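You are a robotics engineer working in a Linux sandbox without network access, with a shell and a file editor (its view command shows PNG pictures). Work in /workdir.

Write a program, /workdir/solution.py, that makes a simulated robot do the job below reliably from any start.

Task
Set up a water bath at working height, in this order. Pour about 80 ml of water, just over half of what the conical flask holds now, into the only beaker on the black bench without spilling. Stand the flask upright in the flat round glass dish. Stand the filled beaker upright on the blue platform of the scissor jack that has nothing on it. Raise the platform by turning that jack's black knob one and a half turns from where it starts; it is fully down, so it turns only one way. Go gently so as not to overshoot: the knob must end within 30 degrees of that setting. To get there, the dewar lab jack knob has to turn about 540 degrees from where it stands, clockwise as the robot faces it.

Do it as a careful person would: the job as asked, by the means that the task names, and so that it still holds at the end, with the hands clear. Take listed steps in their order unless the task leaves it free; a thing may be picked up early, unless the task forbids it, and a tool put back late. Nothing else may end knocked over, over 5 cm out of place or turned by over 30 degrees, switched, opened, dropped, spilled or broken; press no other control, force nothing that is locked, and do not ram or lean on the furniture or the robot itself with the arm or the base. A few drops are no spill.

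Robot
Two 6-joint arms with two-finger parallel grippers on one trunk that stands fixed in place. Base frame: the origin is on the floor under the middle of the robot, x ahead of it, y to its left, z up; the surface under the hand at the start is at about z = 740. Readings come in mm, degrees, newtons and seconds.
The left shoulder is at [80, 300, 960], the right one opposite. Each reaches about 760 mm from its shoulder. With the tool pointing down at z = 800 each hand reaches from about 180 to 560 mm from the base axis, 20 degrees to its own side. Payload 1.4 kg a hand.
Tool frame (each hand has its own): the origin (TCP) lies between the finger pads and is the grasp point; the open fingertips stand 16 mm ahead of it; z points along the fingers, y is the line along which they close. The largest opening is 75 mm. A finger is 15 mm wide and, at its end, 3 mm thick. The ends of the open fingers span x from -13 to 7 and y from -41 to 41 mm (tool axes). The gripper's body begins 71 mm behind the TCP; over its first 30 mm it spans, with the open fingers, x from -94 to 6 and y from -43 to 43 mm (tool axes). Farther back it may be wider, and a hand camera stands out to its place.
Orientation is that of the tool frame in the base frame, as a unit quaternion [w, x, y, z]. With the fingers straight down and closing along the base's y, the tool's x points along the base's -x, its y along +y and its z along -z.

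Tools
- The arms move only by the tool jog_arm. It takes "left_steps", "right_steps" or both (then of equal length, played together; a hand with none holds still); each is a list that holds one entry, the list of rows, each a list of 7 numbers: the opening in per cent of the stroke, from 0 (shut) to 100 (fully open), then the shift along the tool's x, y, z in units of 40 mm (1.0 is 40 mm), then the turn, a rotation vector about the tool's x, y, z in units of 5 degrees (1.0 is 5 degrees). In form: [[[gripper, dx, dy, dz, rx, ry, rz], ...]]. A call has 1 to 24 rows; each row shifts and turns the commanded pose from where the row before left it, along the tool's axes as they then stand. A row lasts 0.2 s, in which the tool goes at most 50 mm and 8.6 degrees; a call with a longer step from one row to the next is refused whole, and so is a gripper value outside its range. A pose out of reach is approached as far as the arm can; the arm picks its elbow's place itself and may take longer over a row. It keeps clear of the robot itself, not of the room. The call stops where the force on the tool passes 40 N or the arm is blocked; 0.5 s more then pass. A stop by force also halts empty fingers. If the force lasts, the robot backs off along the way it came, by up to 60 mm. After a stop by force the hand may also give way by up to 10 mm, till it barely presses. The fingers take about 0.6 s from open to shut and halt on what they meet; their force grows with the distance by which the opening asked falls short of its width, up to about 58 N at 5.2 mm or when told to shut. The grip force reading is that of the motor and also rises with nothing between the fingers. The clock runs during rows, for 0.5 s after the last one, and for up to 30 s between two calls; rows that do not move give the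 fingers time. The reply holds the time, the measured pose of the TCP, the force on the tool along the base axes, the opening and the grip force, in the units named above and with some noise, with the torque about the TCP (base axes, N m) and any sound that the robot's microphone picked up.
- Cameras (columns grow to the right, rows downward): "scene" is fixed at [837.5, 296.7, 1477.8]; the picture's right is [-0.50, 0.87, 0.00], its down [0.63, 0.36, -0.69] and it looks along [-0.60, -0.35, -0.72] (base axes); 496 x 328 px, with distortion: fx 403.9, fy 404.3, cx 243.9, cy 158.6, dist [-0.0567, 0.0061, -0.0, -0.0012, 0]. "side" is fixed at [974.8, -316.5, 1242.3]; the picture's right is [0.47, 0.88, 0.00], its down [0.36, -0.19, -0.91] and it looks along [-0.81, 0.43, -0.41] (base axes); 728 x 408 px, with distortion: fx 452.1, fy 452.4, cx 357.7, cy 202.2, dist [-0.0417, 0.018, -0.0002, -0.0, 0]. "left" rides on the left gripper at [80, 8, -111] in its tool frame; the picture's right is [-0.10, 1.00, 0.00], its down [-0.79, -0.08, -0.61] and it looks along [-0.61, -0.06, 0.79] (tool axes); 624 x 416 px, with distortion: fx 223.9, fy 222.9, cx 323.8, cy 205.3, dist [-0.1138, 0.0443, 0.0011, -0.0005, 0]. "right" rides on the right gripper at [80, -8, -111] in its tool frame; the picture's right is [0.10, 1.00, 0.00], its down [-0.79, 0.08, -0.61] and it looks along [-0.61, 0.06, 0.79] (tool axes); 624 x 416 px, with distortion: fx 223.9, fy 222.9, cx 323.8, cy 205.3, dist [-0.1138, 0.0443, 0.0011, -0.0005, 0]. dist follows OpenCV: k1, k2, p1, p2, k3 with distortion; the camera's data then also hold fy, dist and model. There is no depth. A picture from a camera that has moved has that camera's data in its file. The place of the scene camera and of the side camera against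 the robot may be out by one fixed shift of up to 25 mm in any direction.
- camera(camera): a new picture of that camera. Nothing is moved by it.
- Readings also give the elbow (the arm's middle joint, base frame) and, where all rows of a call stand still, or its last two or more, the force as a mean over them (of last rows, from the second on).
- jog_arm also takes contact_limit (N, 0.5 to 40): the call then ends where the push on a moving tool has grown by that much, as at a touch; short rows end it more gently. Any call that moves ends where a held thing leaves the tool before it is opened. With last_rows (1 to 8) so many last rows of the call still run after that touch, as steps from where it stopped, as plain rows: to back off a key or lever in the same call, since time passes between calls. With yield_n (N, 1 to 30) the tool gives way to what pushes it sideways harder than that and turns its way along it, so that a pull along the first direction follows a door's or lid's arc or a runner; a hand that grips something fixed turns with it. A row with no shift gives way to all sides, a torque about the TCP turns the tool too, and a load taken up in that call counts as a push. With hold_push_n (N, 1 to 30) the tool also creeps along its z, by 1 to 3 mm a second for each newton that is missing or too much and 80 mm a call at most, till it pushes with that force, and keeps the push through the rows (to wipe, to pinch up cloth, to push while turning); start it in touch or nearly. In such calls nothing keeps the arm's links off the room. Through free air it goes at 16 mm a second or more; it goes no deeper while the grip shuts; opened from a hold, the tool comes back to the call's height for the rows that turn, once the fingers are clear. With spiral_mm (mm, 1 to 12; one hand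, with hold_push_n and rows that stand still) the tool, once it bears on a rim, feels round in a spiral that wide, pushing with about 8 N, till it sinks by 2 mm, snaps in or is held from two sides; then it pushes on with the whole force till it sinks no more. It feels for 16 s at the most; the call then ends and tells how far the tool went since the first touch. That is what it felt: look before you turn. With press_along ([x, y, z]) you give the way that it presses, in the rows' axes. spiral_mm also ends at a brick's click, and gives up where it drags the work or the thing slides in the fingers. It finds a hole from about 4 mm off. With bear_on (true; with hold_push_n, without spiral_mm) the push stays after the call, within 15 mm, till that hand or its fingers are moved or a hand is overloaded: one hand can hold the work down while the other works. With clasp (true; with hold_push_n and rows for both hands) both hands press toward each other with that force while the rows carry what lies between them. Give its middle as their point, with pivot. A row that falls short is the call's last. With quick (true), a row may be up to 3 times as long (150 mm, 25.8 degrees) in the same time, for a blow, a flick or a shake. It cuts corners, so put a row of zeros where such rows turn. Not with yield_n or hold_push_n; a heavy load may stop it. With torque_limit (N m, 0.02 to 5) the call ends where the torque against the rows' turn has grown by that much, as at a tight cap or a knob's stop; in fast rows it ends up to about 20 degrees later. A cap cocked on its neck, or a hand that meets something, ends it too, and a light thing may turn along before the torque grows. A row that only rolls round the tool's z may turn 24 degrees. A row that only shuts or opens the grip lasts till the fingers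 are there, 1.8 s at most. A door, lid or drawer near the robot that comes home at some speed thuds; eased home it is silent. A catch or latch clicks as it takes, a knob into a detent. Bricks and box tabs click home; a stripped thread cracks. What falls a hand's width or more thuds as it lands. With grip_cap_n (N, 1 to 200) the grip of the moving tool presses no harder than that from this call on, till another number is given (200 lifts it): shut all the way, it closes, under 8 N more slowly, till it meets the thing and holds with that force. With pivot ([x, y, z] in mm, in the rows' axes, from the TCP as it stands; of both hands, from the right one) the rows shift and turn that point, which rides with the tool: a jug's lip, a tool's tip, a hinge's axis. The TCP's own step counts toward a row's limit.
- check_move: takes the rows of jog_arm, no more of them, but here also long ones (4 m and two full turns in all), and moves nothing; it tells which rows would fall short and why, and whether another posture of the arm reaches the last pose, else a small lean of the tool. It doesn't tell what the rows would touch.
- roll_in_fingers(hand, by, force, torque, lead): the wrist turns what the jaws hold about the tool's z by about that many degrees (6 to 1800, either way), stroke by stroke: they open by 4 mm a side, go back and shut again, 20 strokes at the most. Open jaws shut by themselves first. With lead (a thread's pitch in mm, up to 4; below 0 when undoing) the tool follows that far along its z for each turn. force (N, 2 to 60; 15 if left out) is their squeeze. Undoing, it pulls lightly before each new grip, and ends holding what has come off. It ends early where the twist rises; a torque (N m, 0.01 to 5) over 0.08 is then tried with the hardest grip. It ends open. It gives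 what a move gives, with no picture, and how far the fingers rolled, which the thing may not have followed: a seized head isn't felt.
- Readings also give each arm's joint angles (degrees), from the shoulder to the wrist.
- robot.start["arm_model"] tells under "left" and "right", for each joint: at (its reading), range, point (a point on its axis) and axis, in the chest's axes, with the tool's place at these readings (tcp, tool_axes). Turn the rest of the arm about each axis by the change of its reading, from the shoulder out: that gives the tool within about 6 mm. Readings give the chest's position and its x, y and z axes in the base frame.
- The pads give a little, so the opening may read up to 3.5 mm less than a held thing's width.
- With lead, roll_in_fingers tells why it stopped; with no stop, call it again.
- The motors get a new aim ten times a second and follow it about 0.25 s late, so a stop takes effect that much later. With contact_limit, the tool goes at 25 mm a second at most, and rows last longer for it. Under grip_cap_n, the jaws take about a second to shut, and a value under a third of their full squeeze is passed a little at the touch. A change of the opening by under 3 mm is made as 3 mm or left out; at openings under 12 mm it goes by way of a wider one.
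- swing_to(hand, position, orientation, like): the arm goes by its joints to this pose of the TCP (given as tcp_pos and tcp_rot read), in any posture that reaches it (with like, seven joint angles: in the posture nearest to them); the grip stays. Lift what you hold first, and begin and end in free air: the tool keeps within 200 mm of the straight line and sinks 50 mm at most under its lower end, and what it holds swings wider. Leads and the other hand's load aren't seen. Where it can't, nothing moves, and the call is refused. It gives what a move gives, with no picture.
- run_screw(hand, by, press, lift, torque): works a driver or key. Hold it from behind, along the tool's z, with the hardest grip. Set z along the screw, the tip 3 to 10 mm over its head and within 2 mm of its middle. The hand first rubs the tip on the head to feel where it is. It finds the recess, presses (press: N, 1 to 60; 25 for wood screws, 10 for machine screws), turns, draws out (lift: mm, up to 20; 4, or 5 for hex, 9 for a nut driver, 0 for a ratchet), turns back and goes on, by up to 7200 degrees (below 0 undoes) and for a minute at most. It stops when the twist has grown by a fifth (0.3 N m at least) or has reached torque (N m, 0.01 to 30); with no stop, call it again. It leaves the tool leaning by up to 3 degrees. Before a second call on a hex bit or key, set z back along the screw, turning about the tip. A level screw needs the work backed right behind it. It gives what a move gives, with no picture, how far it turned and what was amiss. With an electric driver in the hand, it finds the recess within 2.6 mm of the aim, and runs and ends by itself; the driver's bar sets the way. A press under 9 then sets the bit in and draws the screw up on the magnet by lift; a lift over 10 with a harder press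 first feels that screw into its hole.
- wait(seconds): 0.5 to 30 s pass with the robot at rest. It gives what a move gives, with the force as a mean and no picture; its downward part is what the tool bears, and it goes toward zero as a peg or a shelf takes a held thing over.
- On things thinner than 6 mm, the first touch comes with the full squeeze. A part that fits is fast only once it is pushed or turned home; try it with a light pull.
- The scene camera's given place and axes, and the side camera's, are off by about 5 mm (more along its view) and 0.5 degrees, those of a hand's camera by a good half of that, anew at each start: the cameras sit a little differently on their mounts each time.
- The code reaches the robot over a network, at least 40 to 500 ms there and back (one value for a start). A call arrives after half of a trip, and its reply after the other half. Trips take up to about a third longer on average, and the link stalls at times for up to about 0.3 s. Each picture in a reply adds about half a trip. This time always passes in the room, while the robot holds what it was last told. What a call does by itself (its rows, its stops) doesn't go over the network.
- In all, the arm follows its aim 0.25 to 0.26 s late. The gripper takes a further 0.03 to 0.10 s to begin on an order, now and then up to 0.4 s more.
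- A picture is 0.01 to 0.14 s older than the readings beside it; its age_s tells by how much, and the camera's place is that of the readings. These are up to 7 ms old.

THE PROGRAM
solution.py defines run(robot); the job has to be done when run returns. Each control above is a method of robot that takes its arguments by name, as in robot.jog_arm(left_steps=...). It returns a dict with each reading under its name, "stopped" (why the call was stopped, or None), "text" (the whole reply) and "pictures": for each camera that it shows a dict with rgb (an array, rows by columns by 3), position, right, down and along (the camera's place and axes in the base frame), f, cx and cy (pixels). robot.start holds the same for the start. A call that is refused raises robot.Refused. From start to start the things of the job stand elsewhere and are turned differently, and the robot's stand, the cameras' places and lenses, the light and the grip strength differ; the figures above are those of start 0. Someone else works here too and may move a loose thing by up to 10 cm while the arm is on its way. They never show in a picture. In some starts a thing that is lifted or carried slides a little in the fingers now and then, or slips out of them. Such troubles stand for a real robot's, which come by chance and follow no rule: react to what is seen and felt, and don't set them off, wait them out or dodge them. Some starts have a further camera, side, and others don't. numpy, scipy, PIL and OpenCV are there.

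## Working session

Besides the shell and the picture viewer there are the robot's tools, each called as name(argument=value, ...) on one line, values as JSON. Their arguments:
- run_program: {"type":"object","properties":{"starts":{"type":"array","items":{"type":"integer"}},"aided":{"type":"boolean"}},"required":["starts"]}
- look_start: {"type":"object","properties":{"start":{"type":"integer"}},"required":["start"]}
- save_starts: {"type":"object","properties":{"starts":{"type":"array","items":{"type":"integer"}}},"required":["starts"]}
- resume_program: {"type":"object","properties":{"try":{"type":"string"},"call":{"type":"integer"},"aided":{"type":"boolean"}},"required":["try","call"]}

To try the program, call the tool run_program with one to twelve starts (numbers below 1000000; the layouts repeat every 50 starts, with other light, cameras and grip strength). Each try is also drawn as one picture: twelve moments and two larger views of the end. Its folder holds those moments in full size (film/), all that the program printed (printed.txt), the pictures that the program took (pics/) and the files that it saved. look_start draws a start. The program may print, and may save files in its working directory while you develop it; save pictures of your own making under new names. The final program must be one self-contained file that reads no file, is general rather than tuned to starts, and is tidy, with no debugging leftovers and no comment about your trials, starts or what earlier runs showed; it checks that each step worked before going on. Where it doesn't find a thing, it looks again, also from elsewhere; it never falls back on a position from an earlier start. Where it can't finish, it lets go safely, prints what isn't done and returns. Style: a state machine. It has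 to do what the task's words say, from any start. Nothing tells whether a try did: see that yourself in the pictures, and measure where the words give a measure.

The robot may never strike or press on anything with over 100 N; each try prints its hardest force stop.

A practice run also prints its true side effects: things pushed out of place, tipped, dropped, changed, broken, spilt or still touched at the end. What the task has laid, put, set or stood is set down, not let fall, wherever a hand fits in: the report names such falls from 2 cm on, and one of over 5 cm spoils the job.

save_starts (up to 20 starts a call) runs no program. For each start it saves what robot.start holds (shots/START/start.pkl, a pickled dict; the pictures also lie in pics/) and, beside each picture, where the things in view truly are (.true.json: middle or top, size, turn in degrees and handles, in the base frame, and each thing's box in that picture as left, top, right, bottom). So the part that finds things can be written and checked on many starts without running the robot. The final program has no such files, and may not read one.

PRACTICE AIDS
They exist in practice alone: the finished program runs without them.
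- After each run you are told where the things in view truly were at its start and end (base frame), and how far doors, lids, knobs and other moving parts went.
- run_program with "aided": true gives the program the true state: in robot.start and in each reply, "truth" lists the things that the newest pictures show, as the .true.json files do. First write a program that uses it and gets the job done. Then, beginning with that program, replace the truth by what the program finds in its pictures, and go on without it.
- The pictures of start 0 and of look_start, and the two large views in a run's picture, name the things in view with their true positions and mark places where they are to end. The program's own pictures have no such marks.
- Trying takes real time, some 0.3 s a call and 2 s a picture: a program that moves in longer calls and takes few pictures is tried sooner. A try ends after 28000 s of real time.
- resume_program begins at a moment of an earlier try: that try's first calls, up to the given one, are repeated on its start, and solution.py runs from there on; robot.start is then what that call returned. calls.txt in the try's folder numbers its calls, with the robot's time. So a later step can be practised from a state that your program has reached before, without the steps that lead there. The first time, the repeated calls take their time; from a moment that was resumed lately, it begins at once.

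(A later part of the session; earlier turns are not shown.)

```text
truly, at the start (base frame, mm): conical flask middle [569.0, -228.0, 812.0], turned 105.0 degrees; lab beaker middle [365.0, 89.0, 787.0], turned -160.0 degrees; petri dish middle [408.0, -410.0, 747.0], turned 68.0 degrees; dewar lab jack top top [530.0, -50.0, 796.0], turned -90.0 degrees; dewar lab jack knob middle [433.0, -50.0, 768.0], turned to -0.0 degrees (shut 0.0, open 5040.0); wiping cloth middle [407.0, 428.0, 741.0], its own corners [[284.0, 554.0, 741.0], [280.0, 315.0, 741.0], [521.0, 308.0, 741.0], [526.0, 547.0, 741.0]], 100% lying open; lid middle [590.0, 310.0, 829.0], turned -90.0 degrees; lid middle [590.0, 390.0, 829.0], turned -90.0 degrees; silica sand jar middle [590.0, 310.0, 786.0], turned -90.0 degrees; silica gel jar middle [590.0, 390.0, 786.0], turned -90.0 degrees; soapy water tray middle [578.0, -450.0, 761.0], turned -90.0 degrees; dewar lab jack thrust collar middle [440.0, -50.0, 768.0], slid to -0.0 (shut -2.0, open 70.0); dewar lab jack lower inner arm middle [486.0, -50.0, 764.0], turned to -0.0 degrees (shut -2.0, open 62.0); dewar lab jack platform middle [530.0, -50.0, 793.0], slid to -0.0 (shut 0.0, open 126.0); front organiser lid middle [697.0, 227.0, 896.0], turned to -0.0 degrees (shut 0.0, open 100.0); dewar lab jack middle [530.0, -50.0, 748.0], turned -90.0 degrees
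truly, at the end (base frame, mm): conical flask middle [409.0, -412.0, 824.0], turned 80.0 degrees; lab beaker middle [532.0, -53.0, 857.0], turned -123.0 degrees; petri dish middle [410.0, -412.0, 747.0], turned 66.0 degrees; dewar lab jack top top [530.0, -50.0, 809.0], turned -90.0 degrees; dewar lab jack knob middle [433.0, -50.0, 775.0], turned to 539.2 degrees (shut 0.0, open 5040.0); lid middle [590.0, 310.0, 829.0], turned -90.0 degrees; lid middle [590.0, 390.0, 829.0], turned -90.0 degrees; wiping cloth middle [407.0, 428.0, 741.0], its own corners [[284.0, 554.0, 741.0], [280.0, 315.0, 741.0], [521.0, 308.0, 741.0], [526.0, 547.0, 741.0]], 100% lying open; silica sand jar middle [590.0, 310.0, 786.0], turned -90.0 degrees; silica gel jar middle [590.0, 390.0, 786.0], turned -90.0 degrees; front organiser lid middle [697.0, 227.0, 896.0], turned to -0.0 degrees (shut 0.0, open 100.0); soapy water tray middle [578.0, -450.0, 761.0], turned -90.0 degrees; second organiser lid middle [754.0, 227.0, 896.0], turned to -0.0 degrees (shut 0.0, open 100.0); slit foam collar middle [765.0, -436.0, 907.0]; foam pad middle [762.0, -434.0, 882.0]; ultrasonic cleaner lid middle [762.0, -446.0, 867.0], turned to -0.0 degrees (shut 0.0, open 100.0)
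truly, parts that move: dewar lab jack knob turns from 0 (shut) to 5040 (open) degrees: -0 at the start, -0 to 539.2 on the way, 539.2 at the end; dewar lab jack thrust collar slides from -2 (shut) to 70 (open) mm: -0 at the start, -0 to -0 on the way, -0 at the end; dewar lab jack lower inner arm turns from -2 (shut) to 62 (open) degrees: -0 at the start, -0 to 2.4 on the way, 2.4 at the end; dewar lab jack platform slides from 0 (shut) to 126 (open) mm: -0 at the start, -0 to 13.5 on the way, 13.5 at the end; front organiser lid turns from 0 (shut) to 100 (open) degrees: -0 at the start, -0 to -0 on the way, -0 at the end; dewar lab jack upper outer arm turns from -2 (shut) to 62 (open) degrees: -0 at the start, -0 to 4.8 on the way, 4.8 at the end; dewar lab jack lower outer arm turns from -2 (shut) to 62 (open) degrees: -0 at the start, -0 to 4.8 on the way, 4.8 at the end; second organiser lid turns from 0 (shut) to 100 (open) degrees: -0 at the start, -0 to -0 on the way, -0 at the end

start 222: the program ran to its end; ended at 724 s after 459 calls; force stops 0; side effects: none; picture: runs/072_start222/film.png
truly, at the start (base frame, mm): conical flask middle [613.0, -295.0, 812.0], turned -130.0 degrees; lab beaker middle [465.0, 167.0, 787.0], turned -155.0 degrees; petri dish middle [373.0, -215.0, 747.0], turned 3.0 degrees; dewar lab jack top top [580.0, -50.0, 796.0], turned -90.0 degrees; dewar lab jack knob middle [483.0, -50.0, 768.0], turned to -0.0 degrees (shut 0.0, open 5040.0); wiping cloth middle [457.0, 428.0, 741.0], its own corners [[334.0, 554.0, 741.0], [330.0, 315.0, 741.0], [571.0, 308.0, 741.0], [576.0, 547.0, 741.0]], 100% lying open; lid middle [640.0, 310.0, 829.0], turned -90.0 degrees; lid middle [640.0, 390.0, 829.0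], turned -90.0 degrees; silica sand jar middle [640.0, 310.0, 786.0], turned -90.0 degrees; silica gel jar middle [640.0, 390.0, 786.0], turned -90.0 degrees; dewar lab jack thrust collar middle [490.0, -50.0, 768.0], slid to -0.0 (shut -2.0, open 70.0); soapy water tray middle [628.0, -450.0, 761.0], turned -90.0 degrees; dewar lab jack lower inner arm middle [536.0, -50.0, 764.0], turned to -0.0 degrees (shut -2.0, open 62.0); dewar lab jack upper inner arm middle [548.0, -50.0, 779.0], turned to -0.0 degrees (shut -2.0, open 62.0); dewar lab jack platform middle [580.0, -50.0, 793.0], slid to -0.0 (shut 0.0, open 126.0); dewar lab jack middle [580.0, -50.0, 748.0], turned -90.0 degrees
truly, at the end (base frame, mm): conical flask middle [375.0, -216.0, 824.0], turned -118.0 degrees; lab beaker middle [581.0, -52.0, 857.0], turned -174.0 degrees; petri dish middle [375.0, -216.0, 747.0], turned 2.0 degrees; dewar lab jack top top [580.0, -50.0, 809.0], turned -90.0 degrees; dewar lab jack knob middle [484.0, -50.0, 775.0], turned to 538.9 degrees (shut 0.0, open 5040.0); lid middle [640.0, 390.0, 829.0], turned -90.0 degrees; lid middle [640.0, 310.0, 829.0], turned -90.0 degrees; wiping cloth middle [457.0, 428.0, 741.0], its own corners [[334.0, 554.0, 741.0], [330.0, 315.0, 741.0], [571.0, 308.0, 741.0], [576.0, 547.0, 741.0]], 100% lying open; silica gel jar middle [640.0, 390.0, 786.0], turned -90.0 degrees; silica sand jar middle [640.0, 310.0, 786.0], turned -90.0 degrees; front organiser lid middle [747.0, 227.0, 896.0], turned to -0.0 degrees (shut 0.0, open 100.0); soapy water tray middle [628.0, -450.0, 761.0], turned -90.0 degrees; lab thermometer middle [360.0, -600.0, 745.0], turned -90.0 degrees; dewar lab jack thrust collar middle [491.0, -50.0, 775.0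], slid to 6.8 (shut -2.0, open 70.0); dewar lab jack upper inner arm middle [549.0, -50.0, 791.0], turned to 4.8 degrees (shut -2.0, open 62.0); dewar lab jack platform middle [580.0, -50.0, 807.0], slid to 13.5 (shut 0.0, open 126.0)
truly, parts that move: dewar lab jack knob turns from 0 (shut) to 5040 (open) degrees: -0 at the start, -0 to 538.9 on the way, 538.9 at the end; dewar lab jack thrust collar slides from -2 (shut) to 70 (open) mm: -0 at the start, -0 to 6.8 on the way, 6.8 at the end; dewar lab jack lower inner arm turns from -2 (shut) to 62 (open) degrees: -0 at the start, -0 to 2.4 on the way, 2.4 at the end; dewar lab jack upper inner arm turns from -2 (shut) to 62 (open) degrees: -0 at the start, -0 to 4.8 on the way, 4.8 at the end; dewar lab jack platform slides from 0 (shut) to 126 (open) mm: -0 at the start, -0 to 13.5 on the way, 13.5 at the end; front organiser lid turns from 0 (shut) to 100 (open) degrees: -0 at the start, -0 to -0 on the way, -0 at the end; dewar lab jack upper outer arm turns from -2 (shut) to 62 (open) degrees: -0 at the start, -0 to 4.8 on the way, 4.8 at the end; dewar lab jack lower outer arm turns from -2 (shut) to 62 (open) degrees: -0 at the start, -0 to 4.8 on the way, 4.8 at the end

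start 223: the program ran to its end; ended at 816 s after 504 calls; force stops 0; side effects: none; picture: runs/072_start223/film.png
truly, at the start (base frame, mm): conical flask middle [572.0, -232.0, 812.0], turned -110.0 degrees; lab beaker middle [532.0, 180.0, 787.0], turned 45.0 degrees; petri dish middle [381.0, -172.0, 747.0], turned -157.0 degrees; dewar lab jack top top [530.0, 0.0, 796.0], turned -90.0 degrees; dewar lab jack knob middle [433.0, 0.0, 768.0], turned to -0.0 degrees (shut 0.0, open 5040.0); lid middle [590.0, 360.0, 829.0], turned -90.0 degrees; silica sand jar middle [590.0, 360.0, 786.0], turned -90.0 degrees; wiping cloth middle [407.0, 478.0, 741.0], its own corners [[284.0, 604.0, 741.0], [280.0, 365.0, 741.0], [521.0, 358.0, 741.0], [526.0, 597.0, 741.0]], 100% lying open; lid middle [590.0, 440.0, 829.0], turned -90.0 degrees; soapy water tray middle [578.0, -400.0, 761.0], turned -90.0 degrees; silica gel jar middle [590.0, 440.0, 786.0], turned -90.0 degrees; front organiser lid middle [697.0, 277.0, 896.0], turned to -0.0 degrees (shut 0.0, open 100.0); lab thermometer middle [310.0, -550.0, 745.0], turned -90.0 degrees; marker pen middle [380.0, -600.0, 749.0], turned -90.0 degrees; dewar lab jack thrust collar middle [440.0, 0.0, 768.0], slid to -0.0 (shut -2.0, open 70.0); dewar lab jack lower inner arm middle [486.0, 0.0, 764.0], turned to -0.0 degrees (shut -2.0, open 62.0)
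truly, at the end (base frame, mm): conical flask middle [381.0, -170.0, 824.0], turned -96.0 degrees; lab beaker middle [533.0, -3.0, 857.0], turned 25.0 degrees; petri dish middle [381.0, -171.0, 747.0], turned -159.0 degrees; dewar lab jack top top [532.0, 0.0, 809.0], turned -90.0 degrees; dewar lab jack knob middle [436.0, -1.0, 775.0], turned to 537.5 degrees (shut 0.0, open 5040.0); lid middle [590.0, 360.0, 829.0], turned -90.0 degrees; lid middle [590.0, 440.0, 829.0], turned -90.0 degrees; front organiser lid middle [697.0, 277.0, 896.0], turned to -0.0 degrees (shut 0.0, open 100.0); silica sand jar middle [590.0, 360.0, 786.0], turned -90.0 degrees; silica gel jar middle [590.0, 440.0, 786.0], turned -90.0 degrees; wiping cloth middle [407.0, 478.0, 741.0], its own corners [[284.0, 604.0, 741.0], [280.0, 365.0, 741.0], [521.0, 358.0, 741.0], [526.0, 597.0, 741.0]], 100% lying open; soapy water tray middle [578.0, -400.0, 761.0], turned -90.0 degrees; second organiser lid middle [754.0, 277.0, 896.0], turned to -0.0 degrees (shut 0.0, open 100.0); slit foam collar middle [765.0, -386.0, 907.0]; foam pad middle [762.0, -384.0, 882.0]; lab thermometer middle [310.0, -550.0, 745.0], turned -90.0 degrees
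truly, parts that move: dewar lab jack knob turns from 0 (shut) to 5040 (open) degrees: -0 at the start, -0 to 537.5 on the way, 537.5 at the end; front organiser lid turns from 0 (shut) to 100 (open) degrees: -0 at the start, -0 to -0 on the way, -0 at the end; dewar lab jack thrust collar slides from -2 (shut) to 70 (open) mm: -0 at the start, -0 to 6.8 on the way, 6.8 at the end; dewar lab jack lower inner arm turns from -2 (shut) to 62 (open) degrees: -0 at the start, -0 to 2.4 on the way, 2.4 at the end; second organiser lid turns from 0 (shut) to 100 (open) degrees: -0 at the start, -0 to -0 on the way, -0 at the end; dewar lab jack platform slides from 0 (shut) to 126 (open) mm: -0 at the start, -0 to 13.4 on the way, 13.4 at the end; dewar lab jack upper outer arm turns from -2 (shut) to 62 (open) degrees: -0 at the start, -0 to 4.8 on the way, 4.8 at the end; dewar lab jack lower outer arm turns from -2 (shut) to 62 (open) degrees: -0 at the start, -0 to 4.8 on the way, 4.8 at the end
```

View /workdir/runs/072_start213/film.png

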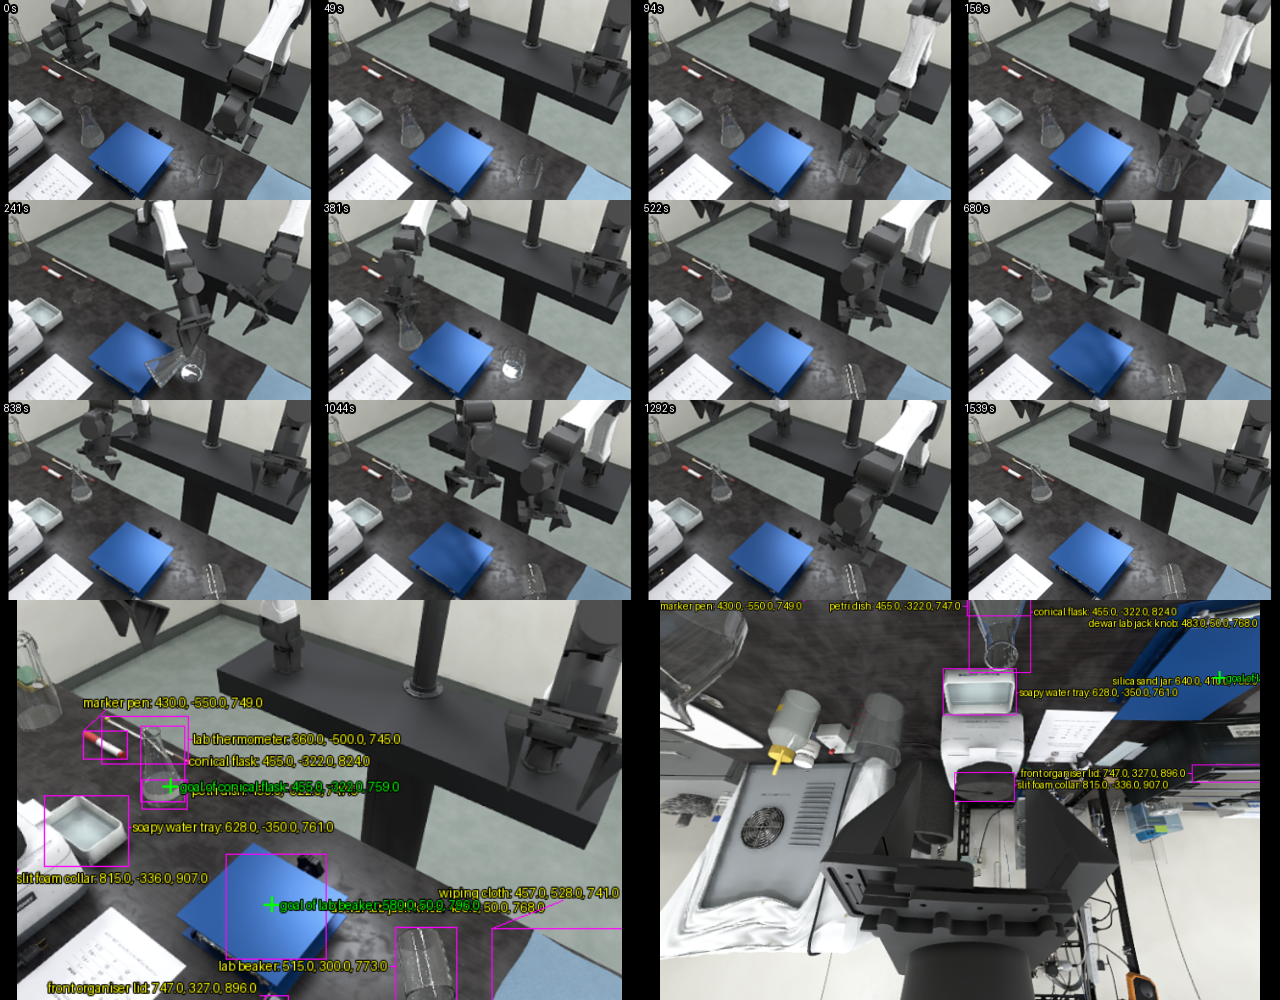

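```bash
cd /workdir && cat src/p8*.py; ls src; ls runs/072_start213; head -5 runs/072_start213/calls.txt
```

```text
# ---------------------------------------------------------------- handling the glassware

GRIP_HEIGHT, GRIP_WIDTH = {FLASK: 117.0, BEAKER: 50.0}, {FLASK: 35.5, BEAKER: 69.0}
AZIMUTHS = sorted(range(-110, 111, 10), key=abs)
SIGHT_DIP = 32.0  # with flatter fingers the camera does not show the foot of a held thing
ON_RIM, IN_DISH = 14.0, 11.5  # the flask's foot is as wide as the dish, and sinks into it only this little
LIGHT_SQUEEZE = 3.2  # mm; fingers that were told to shut would flick a slipping beaker over


def nominal_grasp(thing, dip):
    """The thing's pose in the tool's axes, with the fingers `dip` degrees below level; its own x is where they head."""
    return invert((GRIP_HEIGHT[thing] * UP, rot_y(90 + dip)))


def dip_of(grasp):
    return -np.arcsin(grasp[1][2, 2]) / DEG


def holding(place, az, grasp, axes=np.eye(3)):
    """The tool's pose when what it holds is at a place, upright unless `axes` lean, and the fingers head to `az`."""
    return compose((place, axes @ rot_z(az)), invert(grasp))


def backed_off(pose, distance):
    return moved(pose, -distance * pose[1][:, 2])


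def sighting(grip, grasp, distance=75.0):
    """A pose short of a grip, with the fingers dipped so far that the camera shows the whole thing."""
    p, R = backed_off(grip, distance)
    return p, R @ rot_y(max(10.0, 43 - dip_of(grasp)))


class Hands(Rig):
    """Takes things and stands them down."""

    def plan_grip(self, hand, thing, place, grasp, axes=np.eye(3)):
        """From which azimuth the hand can take the thing at a place, or leave it there: (azimuth, margin)."""
        bearing = azimuth(place - arm_root(hand))
        there = [other for other, known in self.places.items() if other is thing or apart(known, place) < 25]

        def poses_of(az):
            pose = holding(place, az, grasp, axes)
            return pose, backed_off(pose, 75), moved(pose, 30 * UP), sighting(pose, grasp), sighting(pose, grasp, 48)

        return self.best(hand, [bearing + a for a in AZIMUTHS], poses_of, self.room(hand, there, PARKED), plenty=20)

    def plan_transfer(self, thing, goals, hands, dips):
        """The first hand, dip and goal with room to take the thing from its place to there, else the roomiest."""
        best = (None, 2.0)
        for hand, dip in itertools.product(hands, dips):
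            grasp = nominal_grasp(thing, dip)
            at_start = self.plan_grip(hand, thing, self.places[thing], grasp, self.axes_of(thing))[1]
            for goal in goals if at_start > best[1] else ():
                margin = min(at_start, self.plan_grip(hand, thing, goal, grasp)[1])
                if margin >= 12:
                    return hand, dip, goal
                if margin > best[1]:
                    best = ((hand, dip, goal), margin)
        if best[0] is None:
            raise Trouble("there is no room to move the %s" % thing.name)
        return best[0]

    def spare_places(self, hand, thing, grasp, near, needed):
        """Free places on the bench where the hand can leave the thing with this margin, the nearest first."""
        spots = self.jack.to_base(plan_grid((-50, 0), 300, 20, BENCH).reshape(-1, 3))
        gaps = self.room(hand, [thing], PARKED).gaps(np.c_[spots + 20 * UP, np.full(len(spots), thing.radius)], False)
        depth = self.jack.to_own(spots)[:, 0]
        spots = spots[(gaps > 30) & (depth > BENCH_EDGE + 50) & (depth < PAPERS - thing.radius)]
        return (spot for spot in sorted(spots, key=lambda spot: apart(spot, near))
                if self.plan_grip(hand, thing, spot, grasp)[1] > needed)

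    def close_in(self, hand, thing, grasp):
        """Brings the open fingers round a thing, looking as it goes. Returns the azimuth to which they head."""
        arm = self.arms[hand]
        for _ in range(5):
            known, axes = self.places[thing], self.axes_of(thing)
            az, margin = self.plan_grip(hand, thing, known, grasp, axes)
            if margin < 2:
                raise Trouble("the %s cannot be gripped where it stands" % thing.name)
            self.go(hand, sighting(holding(known, az, grasp, axes), grasp))
            place = self.spot(thing, arm.look())
            hidden = place is None
            place = self.places[thing] = self.locate(thing, hand) if hidden else place
            if np.linalg.norm(place - known) > 7:
                continue
            if hidden:
                self.go(hand, sighting(holding(place, az, grasp, axes), grasp))
            arm.move(sighting(holding(place, az, grasp, axes), grasp, 48), 10)
            nearer, match = (place, 1.0) if hidden else thing.refine([arm.look()], place, axes)
            if match > 0.6 * thing.threshold and apart(nearer, place) < 4:
                self.places[thing] = (place + nearer) / 2
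                grip = holding(self.places[thing], az, grasp, axes)
                arm.move(backed_off(grip, 35), 8)
                arm.settle()
                arm.move(grip, 7)
                arm.settle()
                return az
            arm.move(sighting(holding(place, az, grasp, axes), grasp), 10)
        raise Trouble("the %s does not stay in place" % thing.name)

    def take(self, hand, thing, dip, mass):
        """Grips a thing and lifts it clear."""
        arm, grasp = self.arms[hand], nominal_grasp(thing, dip)
        arm.grip(75)
        az = self.close_in(hand, thing, grasp)
        arm.grip(0)
        if abs(arm.width - GRIP_WIDTH[thing]) > 5:
            raise Trouble("the fingers missed the %s" % thing.name)
        if thing is BEAKER:
            arm.grip(arm.width - LIGHT_SQUEEZE)
        arm.thing, arm.taken_from, arm.held_width = thing, self.places.pop(thing), arm.width
        place, axes = compose(invert(arm.pose), (arm.taken_from, self.axes_of(thing) @ rot_z(az)))
        arm.grasp = (place * [1, 0, 1], rot_y(turn_of(axes @ grasp[1].T)[1]) @ grasp[1])
        self.leans.pop(thing, None)
        arm.target = arm.joints(arm.pose)
        arm.bear(mass)
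        arm.move(holding(arm.taken_from + 28 * UP, az, arm.grasp), 8)
        self.check_grip(hand)

    def follow_load(self, hand):
        """Looks how the held thing lies in the fingers now. Returns the picture, and whether it has slid down."""
        arm = self.arms[hand]
        view = arm.look()
        if arm.feel_load():
            return view, True
        whole = dip_of(arm.grasp) > SIGHT_DIP
        shape = BEAKER if arm.thing is BEAKER else HELD_FLASK if whole else FLASK_LIP
        pivots = range(-12, 13, 2) if whole else (-3, 0, 3)
        kept, lower = (fit_in_hand(shape, view, arm.pose, arm.grasp, pivots, slides, (-1, 0, 1), 1.2)
                       for slides in (np.arange(-6, 8, 1.5), np.arange(-36, -11, 1.5)))
        slid = lower[0] > max(kept[0] + 0.07, 0.65 * shape.threshold) and not arm.holds_by_lip
        if slid:
            arm.grasp = lower[1]
        elif whole and arm.thing is FLASK:
            match, grasp = fit_in_hand(FLASK, view, arm.pose, arm.grasp, np.arange(-16, 16.1, 0.5), [0], np.arange(-3, 3.1, 0.5), 0.8)
            arm.grasp = grasp if match > FLASK.threshold else arm.grasp
        elif whole and kept[0] > shape.threshold and abs(dip_of(kept[1]) - dip_of(arm.grasp)) > 7:
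            arm.grasp = kept[1]
        return view, slid

    def follow_tipped_flask(self, hand, view):
        """Whether a picture shows that the tipped flask's weight has turned it about the pads; the grasp follows it."""
        arm = self.arms[hand]
        lip = fit_in_hand(FAR_LIP, view, arm.pose, arm.grasp, range(-6, 4, 3), range(-3, 4), (-1, 0, 1), 0.8)[0]
        kept, sunk = (fit_in_hand(HELD_FLASK, view, arm.pose, arm.grasp, pivots, range(-6, 7), (-1, 0, 1), 1.2)
                      for pivots in (range(-9, 7, 3), range(-39, -14, 3)))
        turned = lip < FAR_LIP.threshold and sunk[0] > kept[0] + 0.18
        if turned:
            arm.grasp = sunk[1]
        return turned

    def check_grip(self, hand):
        """Makes sure that the thing is still held as it was taken. Returns the picture."""
        view, slid = self.follow_load(hand)
        if slid:
            raise Trouble("the %s has slid in the fingers" % self.arms[hand].thing.name)
        return view

    def bring(self, hand, place, height):
        """Carries the held thing to hang upright over a place. Returns the azimuth to which the fingers head."""
        arm = self.arms[hand]
        az, margin = self.plan_grip(hand, arm.thing, place, arm.grasp)
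        if margin < 0:
            raise Trouble("the %s cannot be set down there" % arm.thing.name)
        self.carry(hand, holding(place + height * UP, az, arm.grasp))
        return az

    def touch_down(self, hand, place, az, steps=8):
        """Lowers the held thing toward a place in small steps. Returns the height at which it stops following, or None."""
        arm = self.arms[hand]
        arm.move(holding(place + 6 * UP, az, arm.grasp), 3)
        for _ in range(steps):
            before = arm.load_pose[0][2]
            arm.lead(between(arm.aim, moved(arm.aim, -3 * UP), 1.6, 1))
            if before - arm.load_pose[0][2] < 1.2 and arm.pose[0][2] > arm.aim[0][2] + 2:
                return arm.load_pose[0][2]
        return None

    def lower(self, hand, place):
        """Lowers the held thing upright onto a place. Returns whether it came all the way down."""
        arm = self.arms[hand]
        foot, axes = arm.load_pose
        if apart(foot, place) < 15 and foot[2] < place[2] + 12:
            az = azimuth(axes[:, 0])
        else:
            az = self.bring(hand, place, 28)
            self.follow_load(hand)
            arm.move(holding(place + 18 * UP, az, arm.grasp), 6)
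            arm.settle(tolerance=2.5, tries=3)
        self.touch_down(hand, place, az, 14)
        return arm.load_pose[0][2] < place[2] + (20 if arm.holds_by_lip else 11)

    def stand(self, hand, place):
        """Sets the held thing down at a place; if something is in the way there, at a spare place on the bench."""
        arm = self.arms[hand]
        if not self.lower(hand, place) and place[2] == BENCH:
            arm.move(moved(arm.aim, 35 * UP), 8)
            spare = (spot for spot in self.spare_places(hand, arm.thing, arm.grasp, place, 9) if apart(spot, place) > 110)
            place = next(spare, place)
            self.lower(hand, place)
        self.let_go(hand, place)

    def put_back(self, hand, suits=lambda place: True):
        """Stands the held thing on the bench: where it came from, or else on the nearest spare place that suits."""
        arm = self.arms[hand]
        places = itertools.chain([arm.taken_from] if arm.taken_from[2] == BENCH else [],
                                 self.spare_places(hand, arm.thing, arm.grasp, arm.taken_from, 6))
        self.stand(hand, next(filter(suits, places), arm.taken_from))

    def let_go(self, hand, place):
        """Hands the weight over to the support, opens the fingers and draws them away."""
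        arm = self.arms[hand]
        arm.relax()
        self.places[arm.thing], arm.thing = place, None
        arm.grip(75)
        arm.move(backed_off(arm.aim, 75), 8)

    def free_hand(self, hand):
        """After trouble: stands down what the hand still holds, or else opens it and draws it back."""
        arm = self.arms[hand]
        arm.rest()
        if arm.holds:
            arm.regain_step()
            return self.put_back(hand)
        if arm.thing is not None:
            self.places[arm.thing], arm.thing = self.landing(arm.load_pose[0]), None
            arm.bear(0.0)
        if arm.opening < 100 or self.room(hand).clearance(arm, arm.q, arm.width) < 5:
            arm.grip(34 if self.at_the_knob(hand) else 75)
            arm.move(backed_off(arm.aim, 60), 8)
        arm.regain_step()

    def landing(self, point):
        """Where a thing comes to stand that leaves the fingers at this point."""
        if (abs(self.jack.to_own(point)[:2]) < PLATE_HALF + 15).all():
            return at_height(point, PLATE_TOP)
        return at_height(point, BENCH + IN_DISH * (DISH in self.places and apart(point, self.places[DISH]) < 20))

    def at_the_knob(self, hand):
        return np.linalg.norm(self.jack.to_own(self.arms[hand].pose[0]) - [KNOB_X, 0, KNOB_Z]) < 66
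p1_geom.py
p2_cal.py
p3_glass.py
p4_knob.py
p5_arm.py
p6_plan.py
p7_rig.py
p8_hands.py
p9_job.py
calls.txt
film
film.png
pics
printed.txt
solution.py
1 1.0 s jog_arm
2 2.9 s jog_arm
3 3.7 s swing_to
4 4.7 s jog_arm
5 6.6 s jog_arm
```

```bash
cd /workdir && cat src/p5_arm.py && awk '$2>430 && $2<530' runs/072_start213/calls.txt | tr '\n' ';'; echo; ls runs/072_start213/pics | grep png | tr '\n' ' '; ls runs/072_start213/film
```

```text
# ---------------------------------------------------------------- moving an arm

class Trouble(Exception):
    """A step did not work."""


class Arm:
    """Moves one hand to true poses, allowing for the calibration and for the lag and sag of its soft joints."""

    STIFFNESS = np.array([80.0, 80, 80, 10, 10, 10])

    def __init__(self, robot, hand, calibration):
        self.robot, self.hand, self.calibration = robot, hand, calibration
        self.opening = 100.0
        self.sag, self.direction = np.zeros(6), np.zeros(6)
        self.thing, self.grasp, self.taken_from, self.mass, self.held_width = None, None, None, 0.0, 0.0
        self.read(robot.start)
        self.command, self.target, self.in_step = self.reading, self.q, False

    def read(self, reply):
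        w, x, y, z = reply[self.hand + "_tcp_rot"]
        self.reading = (np.array(reply[self.hand + "_tcp_pos"], float), Rotation.from_quat([x, y, z, w]).as_matrix())
        self.q = np.delete(np.array(reply[self.hand + "_joint angles"], float), 2)
        self.width = float(reply[self.hand + "_grip_width"])

    @property
    def pose(self):
        """Where the tool truly is."""
        p0, R0 = forward(self.hand, self.q)
        p, R = self.calibration.true_pose(self.hand, self.q)
        return p + R @ R0.T @ (self.reading[0] - p0), R @ R0.T @ self.reading[1]

    @property
    def load_pose(self):
        """Where the held thing truly is."""
        return compose(self.pose, self.grasp)

    @property
    def load_balls(self):
        return None if self.thing is None else balls_at(self.thing.balls(), self.grasp)

    @property
    def holds(self):
        """Whether the thing that was taken still keeps the fingers apart."""
        return self.thing is not None and self.width > max(self.held_width - 7, 0.75 * self.opening + 0.8)

    @property
    def holds_by_lip(self):
        return invert(self.grasp)[0][2] > self.thing.height - 10

    @property
    def aim(self):
        """The true pose that the tool was last sent to."""
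        return self.calibration.true_pose(self.hand, self.target)

    def joints(self, pose):
        q = self.calibration.joints_for(self.hand, pose)
        if joint_margin(q) < -6:
            raise Trouble("a pose is out of the %s arm's reach" % self.hand)
        return np.clip(q, JOINT_LOW + 1, JOINT_HIGH - 1)

    def lag(self, q):
        """Degrees by which friction holds each joint back; the shoulder's grows with the reach."""
        reach = np.hypot(*(forward(self.hand, q)[0] - arm_root(self.hand))[:2])
        return np.array([0.18, max(0.2, (reach - 90) / 480), 0.42, 0.27, 0.25, 0.27])

    def droop(self, q):
        """Degrees by which the load pulls each joint off its command."""
        if not self.mass:
            return np.zeros(6)
        centre = (self.grasp[0] + 45 * self.grasp[1][:, 2], np.eye(3))
        heights = np.array([compose(forward(self.hand, q + d), centre)[0][2] for d in np.vstack([np.zeros(6), np.eye(6)])])
        return -9.81e-3 * self.mass * (heights[1:] - heights[0]) / DEG ** 2 / self.STIFFNESS

    def _command_for(self, q):
        moving = abs(q - self.target) > 0.04
        self.direction = np.where(moving, np.sign(q - self.target), self.direction)
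        self.target = q
        command = q + self.sag + self.lag(q) * self.direction - self.droop(q)
        return forward(self.hand, np.clip(command, JOINT_LOW + 0.3, JOINT_HIGH - 0.3))

    def _send(self, commands):
        """Plays commanded poses as rows, rounded as the robot rounds them. Returns why it stopped, or None."""
        rows = []
        for command in commands:
            for pose in between(self.command, command, 48, 8.4):
                shift, axes = compose(invert(self.command), pose)
                shift, twist = shift.round(1), turn_of(axes).round(2)
                rows.append([self.opening, *(shift / 40), *(twist / 5)])
                self.command = compose(self.command, (shift, turn(twist)))
        for k in range(0, len(rows), 24):
            steps = [[[float(x) for x in row] for row in rows[k:k + 24]]]
            reply = self.robot.jog_arm(**{self.hand + "_steps": steps})
            self.read(reply)
            stop = reply["stopped"] or ("out of reach" if "hand out of reach" in reply["text"] else None)
            if stop:
                self.command = forward(self.hand, self.q - self.droop(self.q))
                self.target, self.direction, self.in_step = self.q, np.zeros(6), False
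                return stop
        return None

    def regain_step(self):
        """At first and after a stop the commanded pose is known only roughly; an absolute move makes it exact."""
        if self.in_step:
            return
        x, y, z, w = Rotation.from_matrix(self.command[1]).as_quat()
        try:
            reply = self.robot.swing_to(hand=self.hand, position=self.command[0].tolist(), orientation=[w, x, y, z],
                                        like=np.insert(self.q, 2, 0).tolist())
        except self.robot.Refused:
            return
        self.read(reply)
        self.in_step = not reply["stopped"]

    def lead(self, poses):
        """One row for each true pose."""
        stop = self.follow_joints([self.joints(pose) for pose in poses])
        if stop:
            raise Trouble("the %s arm was stopped: %s" % (self.hand, stop))

    def follow_joints(self, path):
        return self._send([self._command_for(q) for q in path])

    def move(self, pose, step=20.0, angle=5.0):
        """Straight line to a true pose."""
        self.lead(smooth([self.aim, pose], step, angle))

    def rest(self):
        self._send([self.command] * 2)

    def bear(self, mass):
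        """Takes up a weight (kg), or hands it over to what the thing stands on, without moving the tool."""
        commands, sag = [], self.sag
        for share, self.mass in zip(np.linspace(1, 0, 6), np.linspace(self.mass, mass, 6)):
            self.sag, self.direction = sag * share, self.direction * share
            commands.append(self._command_for(self.target))
        self._send(commands[1:])

    def relax(self):
        """Stops pressing and bearing: commands the pose that the tool has."""
        self.sag, self.direction, self.mass = np.zeros(6), np.zeros(6), 0.0
        self.target = self.joints(self.pose)
        self._send(between(self.command, self._command_for(self.target), 3, 1))

    def grip(self, width):
        self.opening = float(np.clip(width / 0.75, 0, 100))
        self.rest()

    def feel_load(self):
        """Whether the held thing has slid down to its lip, which parts the fingers; the grasp follows it."""
        if not self.holds:
            raise Trouble("the %s has slipped out" % self.thing.name)
        slid, self.held_width = self.width > self.held_width + 0.45 and not self.holds_by_lip, self.width
        if slid:
            to_lip = self.thing.height - 1 - invert(self.grasp)[0][2]
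            self.grasp = moved(self.grasp, -to_lip * self.grasp[1][:, 2])
        return slid

    def convey(self, poses):
        """Leads the held thing along in short legs, so that a slide is felt before the thing runs into anything."""
        for k in range(0, len(poses), 3):
            self.lead(poses[k:k + 3])
            if self.feel_load():
                raise Trouble("the %s has slid in the fingers" % self.thing.name)

    def settle(self, tolerance=2.0, tries=2):
        """Works the joints through their friction until the tool is at its aim, within so many mm and degrees."""
        pose = self.aim
        goal = self.joints(pose)
        for _ in range(tries):
            p, R = self.pose
            if np.linalg.norm(p - pose[0]) + np.linalg.norm(turn_of(R.T @ pose[1])) < tolerance:
                return
            miss = goal - self.joints(self.pose)
            wanted = abs(miss) > 0.06
            self.sag = self.sag + wanted * (miss - (goal - self.target))
            self.direction = np.where(wanted, np.sign(miss), self.direction)
            self.target = np.where(wanted, goal, self.target)
            self._send([self._command_for(self.target)] * 2)

    def glance(self):
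        """A picture from the hand's camera, placed by the calibration as it stands."""
        view = View(self.hand, self.robot.camera(camera=self.hand)["pictures"][self.hand])
        view.joints = self.q
        view.hide_hand(self.width)
        self.calibration.place(view)
        return view

    def look(self, spread=0.3):
        """A picture taken at rest; where it shows the jack, it also improves the calibration."""
        self.rest()
        view = self.glance()
        self.calibration.add(view, spread)
        return view
345 430.1 s jog_arm;346 433.3 s jog_arm;347 434.6 s jog_arm;348 435.6 s jog_arm;349 435.7 s camera;350 438.4 s jog_arm;351 439.4 s jog_arm;352 439.4 s camera;353 442.2 s jog_arm;354 444.4 s jog_arm;355 445.3 s jog_arm;356 445.4 s camera;357 446.9 s jog_arm;358 448.9 s jog_arm;359 449.8 s jog_arm;360 449.9 s camera;361 452.2 s jog_arm;362 453.2 s jog_arm;363 453.2 s camera;364 455.4 s jog_arm;365 456.4 s jog_arm;366 457.3 s jog_arm;367 459.7 s jog_arm;368 460.7 s jog_arm;369 461.8 s jog_arm;370 463.2 s jog_arm;371 464.8 s jog_arm;372 466.7 s jog_arm;373 467.7 s jog_arm;374 467.8 s camera;375 469.5 s jog_arm;376 470.9 s jog_arm;377 471.9 s jog_arm;378 473.4 s jog_arm;379 474.4 s jog_arm;380 477.2 s jog_arm;381 477.9 s swing_to;382 478.9 s jog_arm;383 481.3 s jog_arm;384 485.3 s jog_arm;385 486.2 s jog_arm;386 486.3 s camera;387 488.9 s jog_arm;388 489.9 s jog_arm;389 489.9 s camera;390 492.3 s jog_arm;391 493.3 s jog_arm;392 493.4 s camera;393 495.4 s jog_arm;394 496.3 s jog_arm;395 496.4 s camera;396 498.8 s jog_arm;397 501.4 s jog_arm;398 502.4 s jog_arm;399 502.4 s camera;400 504.7 s jog_arm;401 505.7 s jog_arm;402 505.7 s camera;403 507.8 s jog_arm;404 508.7 s jog_arm;405 508.8 s camera;406 511.7 s jog_arm;407 515.0 s jog_arm;408 516.0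 s jog_arm;409 516.0 s camera;410 518.6 s jog_arm;411 519.6 s jog_arm;412 519.6 s camera;413 521.7 s jog_arm;414 522.6 s jog_arm;415 522.7 s camera;416 525.2 s jog_arm;417 527.4 s jog_arm;418 528.4 s jog_arm;419 528.4 s camera;
000_left.png 000_right.png 000_scene.png 000_side.png 010_right.png 014_right.png 018_right.png 023_left.png 027_left.png 031_left.png 034_left.png 038_left.png 041_left.png 046_right.png 050_right.png 053_right.png 059_left.png 064_left.png 067_left.png 082_left.png 089_left.png 105_right.png 108_left.png 112_left.png 115_left.png 120_right.png 123_right.png 126_right.png 131_left.png 136_left.png 139_left.png 152_left.png 157_left.png 170_left.png 173_left.png 178_right.png 181_right.png 193_right.png 211_right.png 213_left.png 215_left.png 216_left.png 220_left.png 223_left.png 226_left.png 229_left.png 233_left.png 236_left.png 239_left.png 242_left.png 246_left.png 249_left.png 252_left.png 255_left.png 256_left.png 260_left.png 261_left.png 264_left.png 265_left.png 268_left.png 269_left.png 273_left.png 274_left.png 275_left.png 278_left.png 279_left.png 282_left.png 283_left.png 284_left.png 289_right.png 305_right.png 318_right.png 322_right.png 325_right.png 328_right.png 338_right.png 351_right.png 358_right.png 391_right.png 394_right.png 399_left.png 403_left.png 406_left.png 417_left.png 430_right.png 433_left.png 436_left.png 440_left.png 444_right.png 447_right.png 450_right.png 454_left.png 457_left.png 461_left.png 465_right.png 468_right.png 471_right.png 475_left.png 478_left.png 482_left.png 486_right.png 489_right.png 492_right.png 498_right.png 502_left.png 505_left.png 508_left.png 512_right.png 515_right.png 518_right.png 522_left.png 526_left.png 529_left.png 533_right.png 536_right.png 539_right.png 543_left.png 546_left.png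 550_left.png 554_right.png 557_right.png 560_right.png 566_right.png 569_left.png 573_left.png 576_left.png 580_right.png 583_right.png 586_right.png 590_left.png 593_left.png 596_left.png 601_right.png 604_right.png 607_right.png 611_left.png 614_left.png 617_left.png 621_right.png 625_right.png 628_right.png 634_right.png 637_left.png 640_left.png 643_left.png 648_right.png 651_right.png 654_right.png 658_left.png 661_left.png 664_left.png 668_right.png 671_right.png 675_right.png 679_left.png 682_left.png 685_left.png 689_right.png 692_right.png 695_right.png 702_right.png 705_left.png 708_left.png 711_left.png 715_right.png 718_right.png 721_right.png 726_left.png 729_left.png 732_left.png 736_right.png 739_right.png 742_right.png 746_left.png 749_left.png 753_left.png 757_right.png 760_right.png 763_right.png 769_right.png 772_left.png 775_left.png 779_left.png 783_right.png 786_right.png 789_right.png 793_left.png 796_left.png 799_left.png 804_right.png 807_right.png 810_right.png 814_left.png 817_left.png 820_left.png 824_right.png 827_right.png 831_right.png 837_right.png 840_left.png 843_left.png 846_left.png 850_right.png 853_right.png 857_right.png 861_left.png 864_left.png 867_left.png 871_right.png 874_right.png 877_right.png 882_left.png 885_left.png 888_left.png 892_right.png 895_right.png 898_right.png 904_right.png 908_left.png 911_left.png 914_left.png 918_right.png 921_right.png 924_right.png 928_left.png 931_left.png 935_left.png 939_right.png 942_right.png 945_right.png 949_left.png 952_left.png 955_left.png 959_right.png 963_right.png 966_right.png 00_0s.png
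01_49s.png
02_94s.png
03_156s.png
04_241s.png
05_381s.png
06_522s.png
07_680s.png
08_838s.png
09_1044s.png
10_1292s.png
11_1539s.png
```

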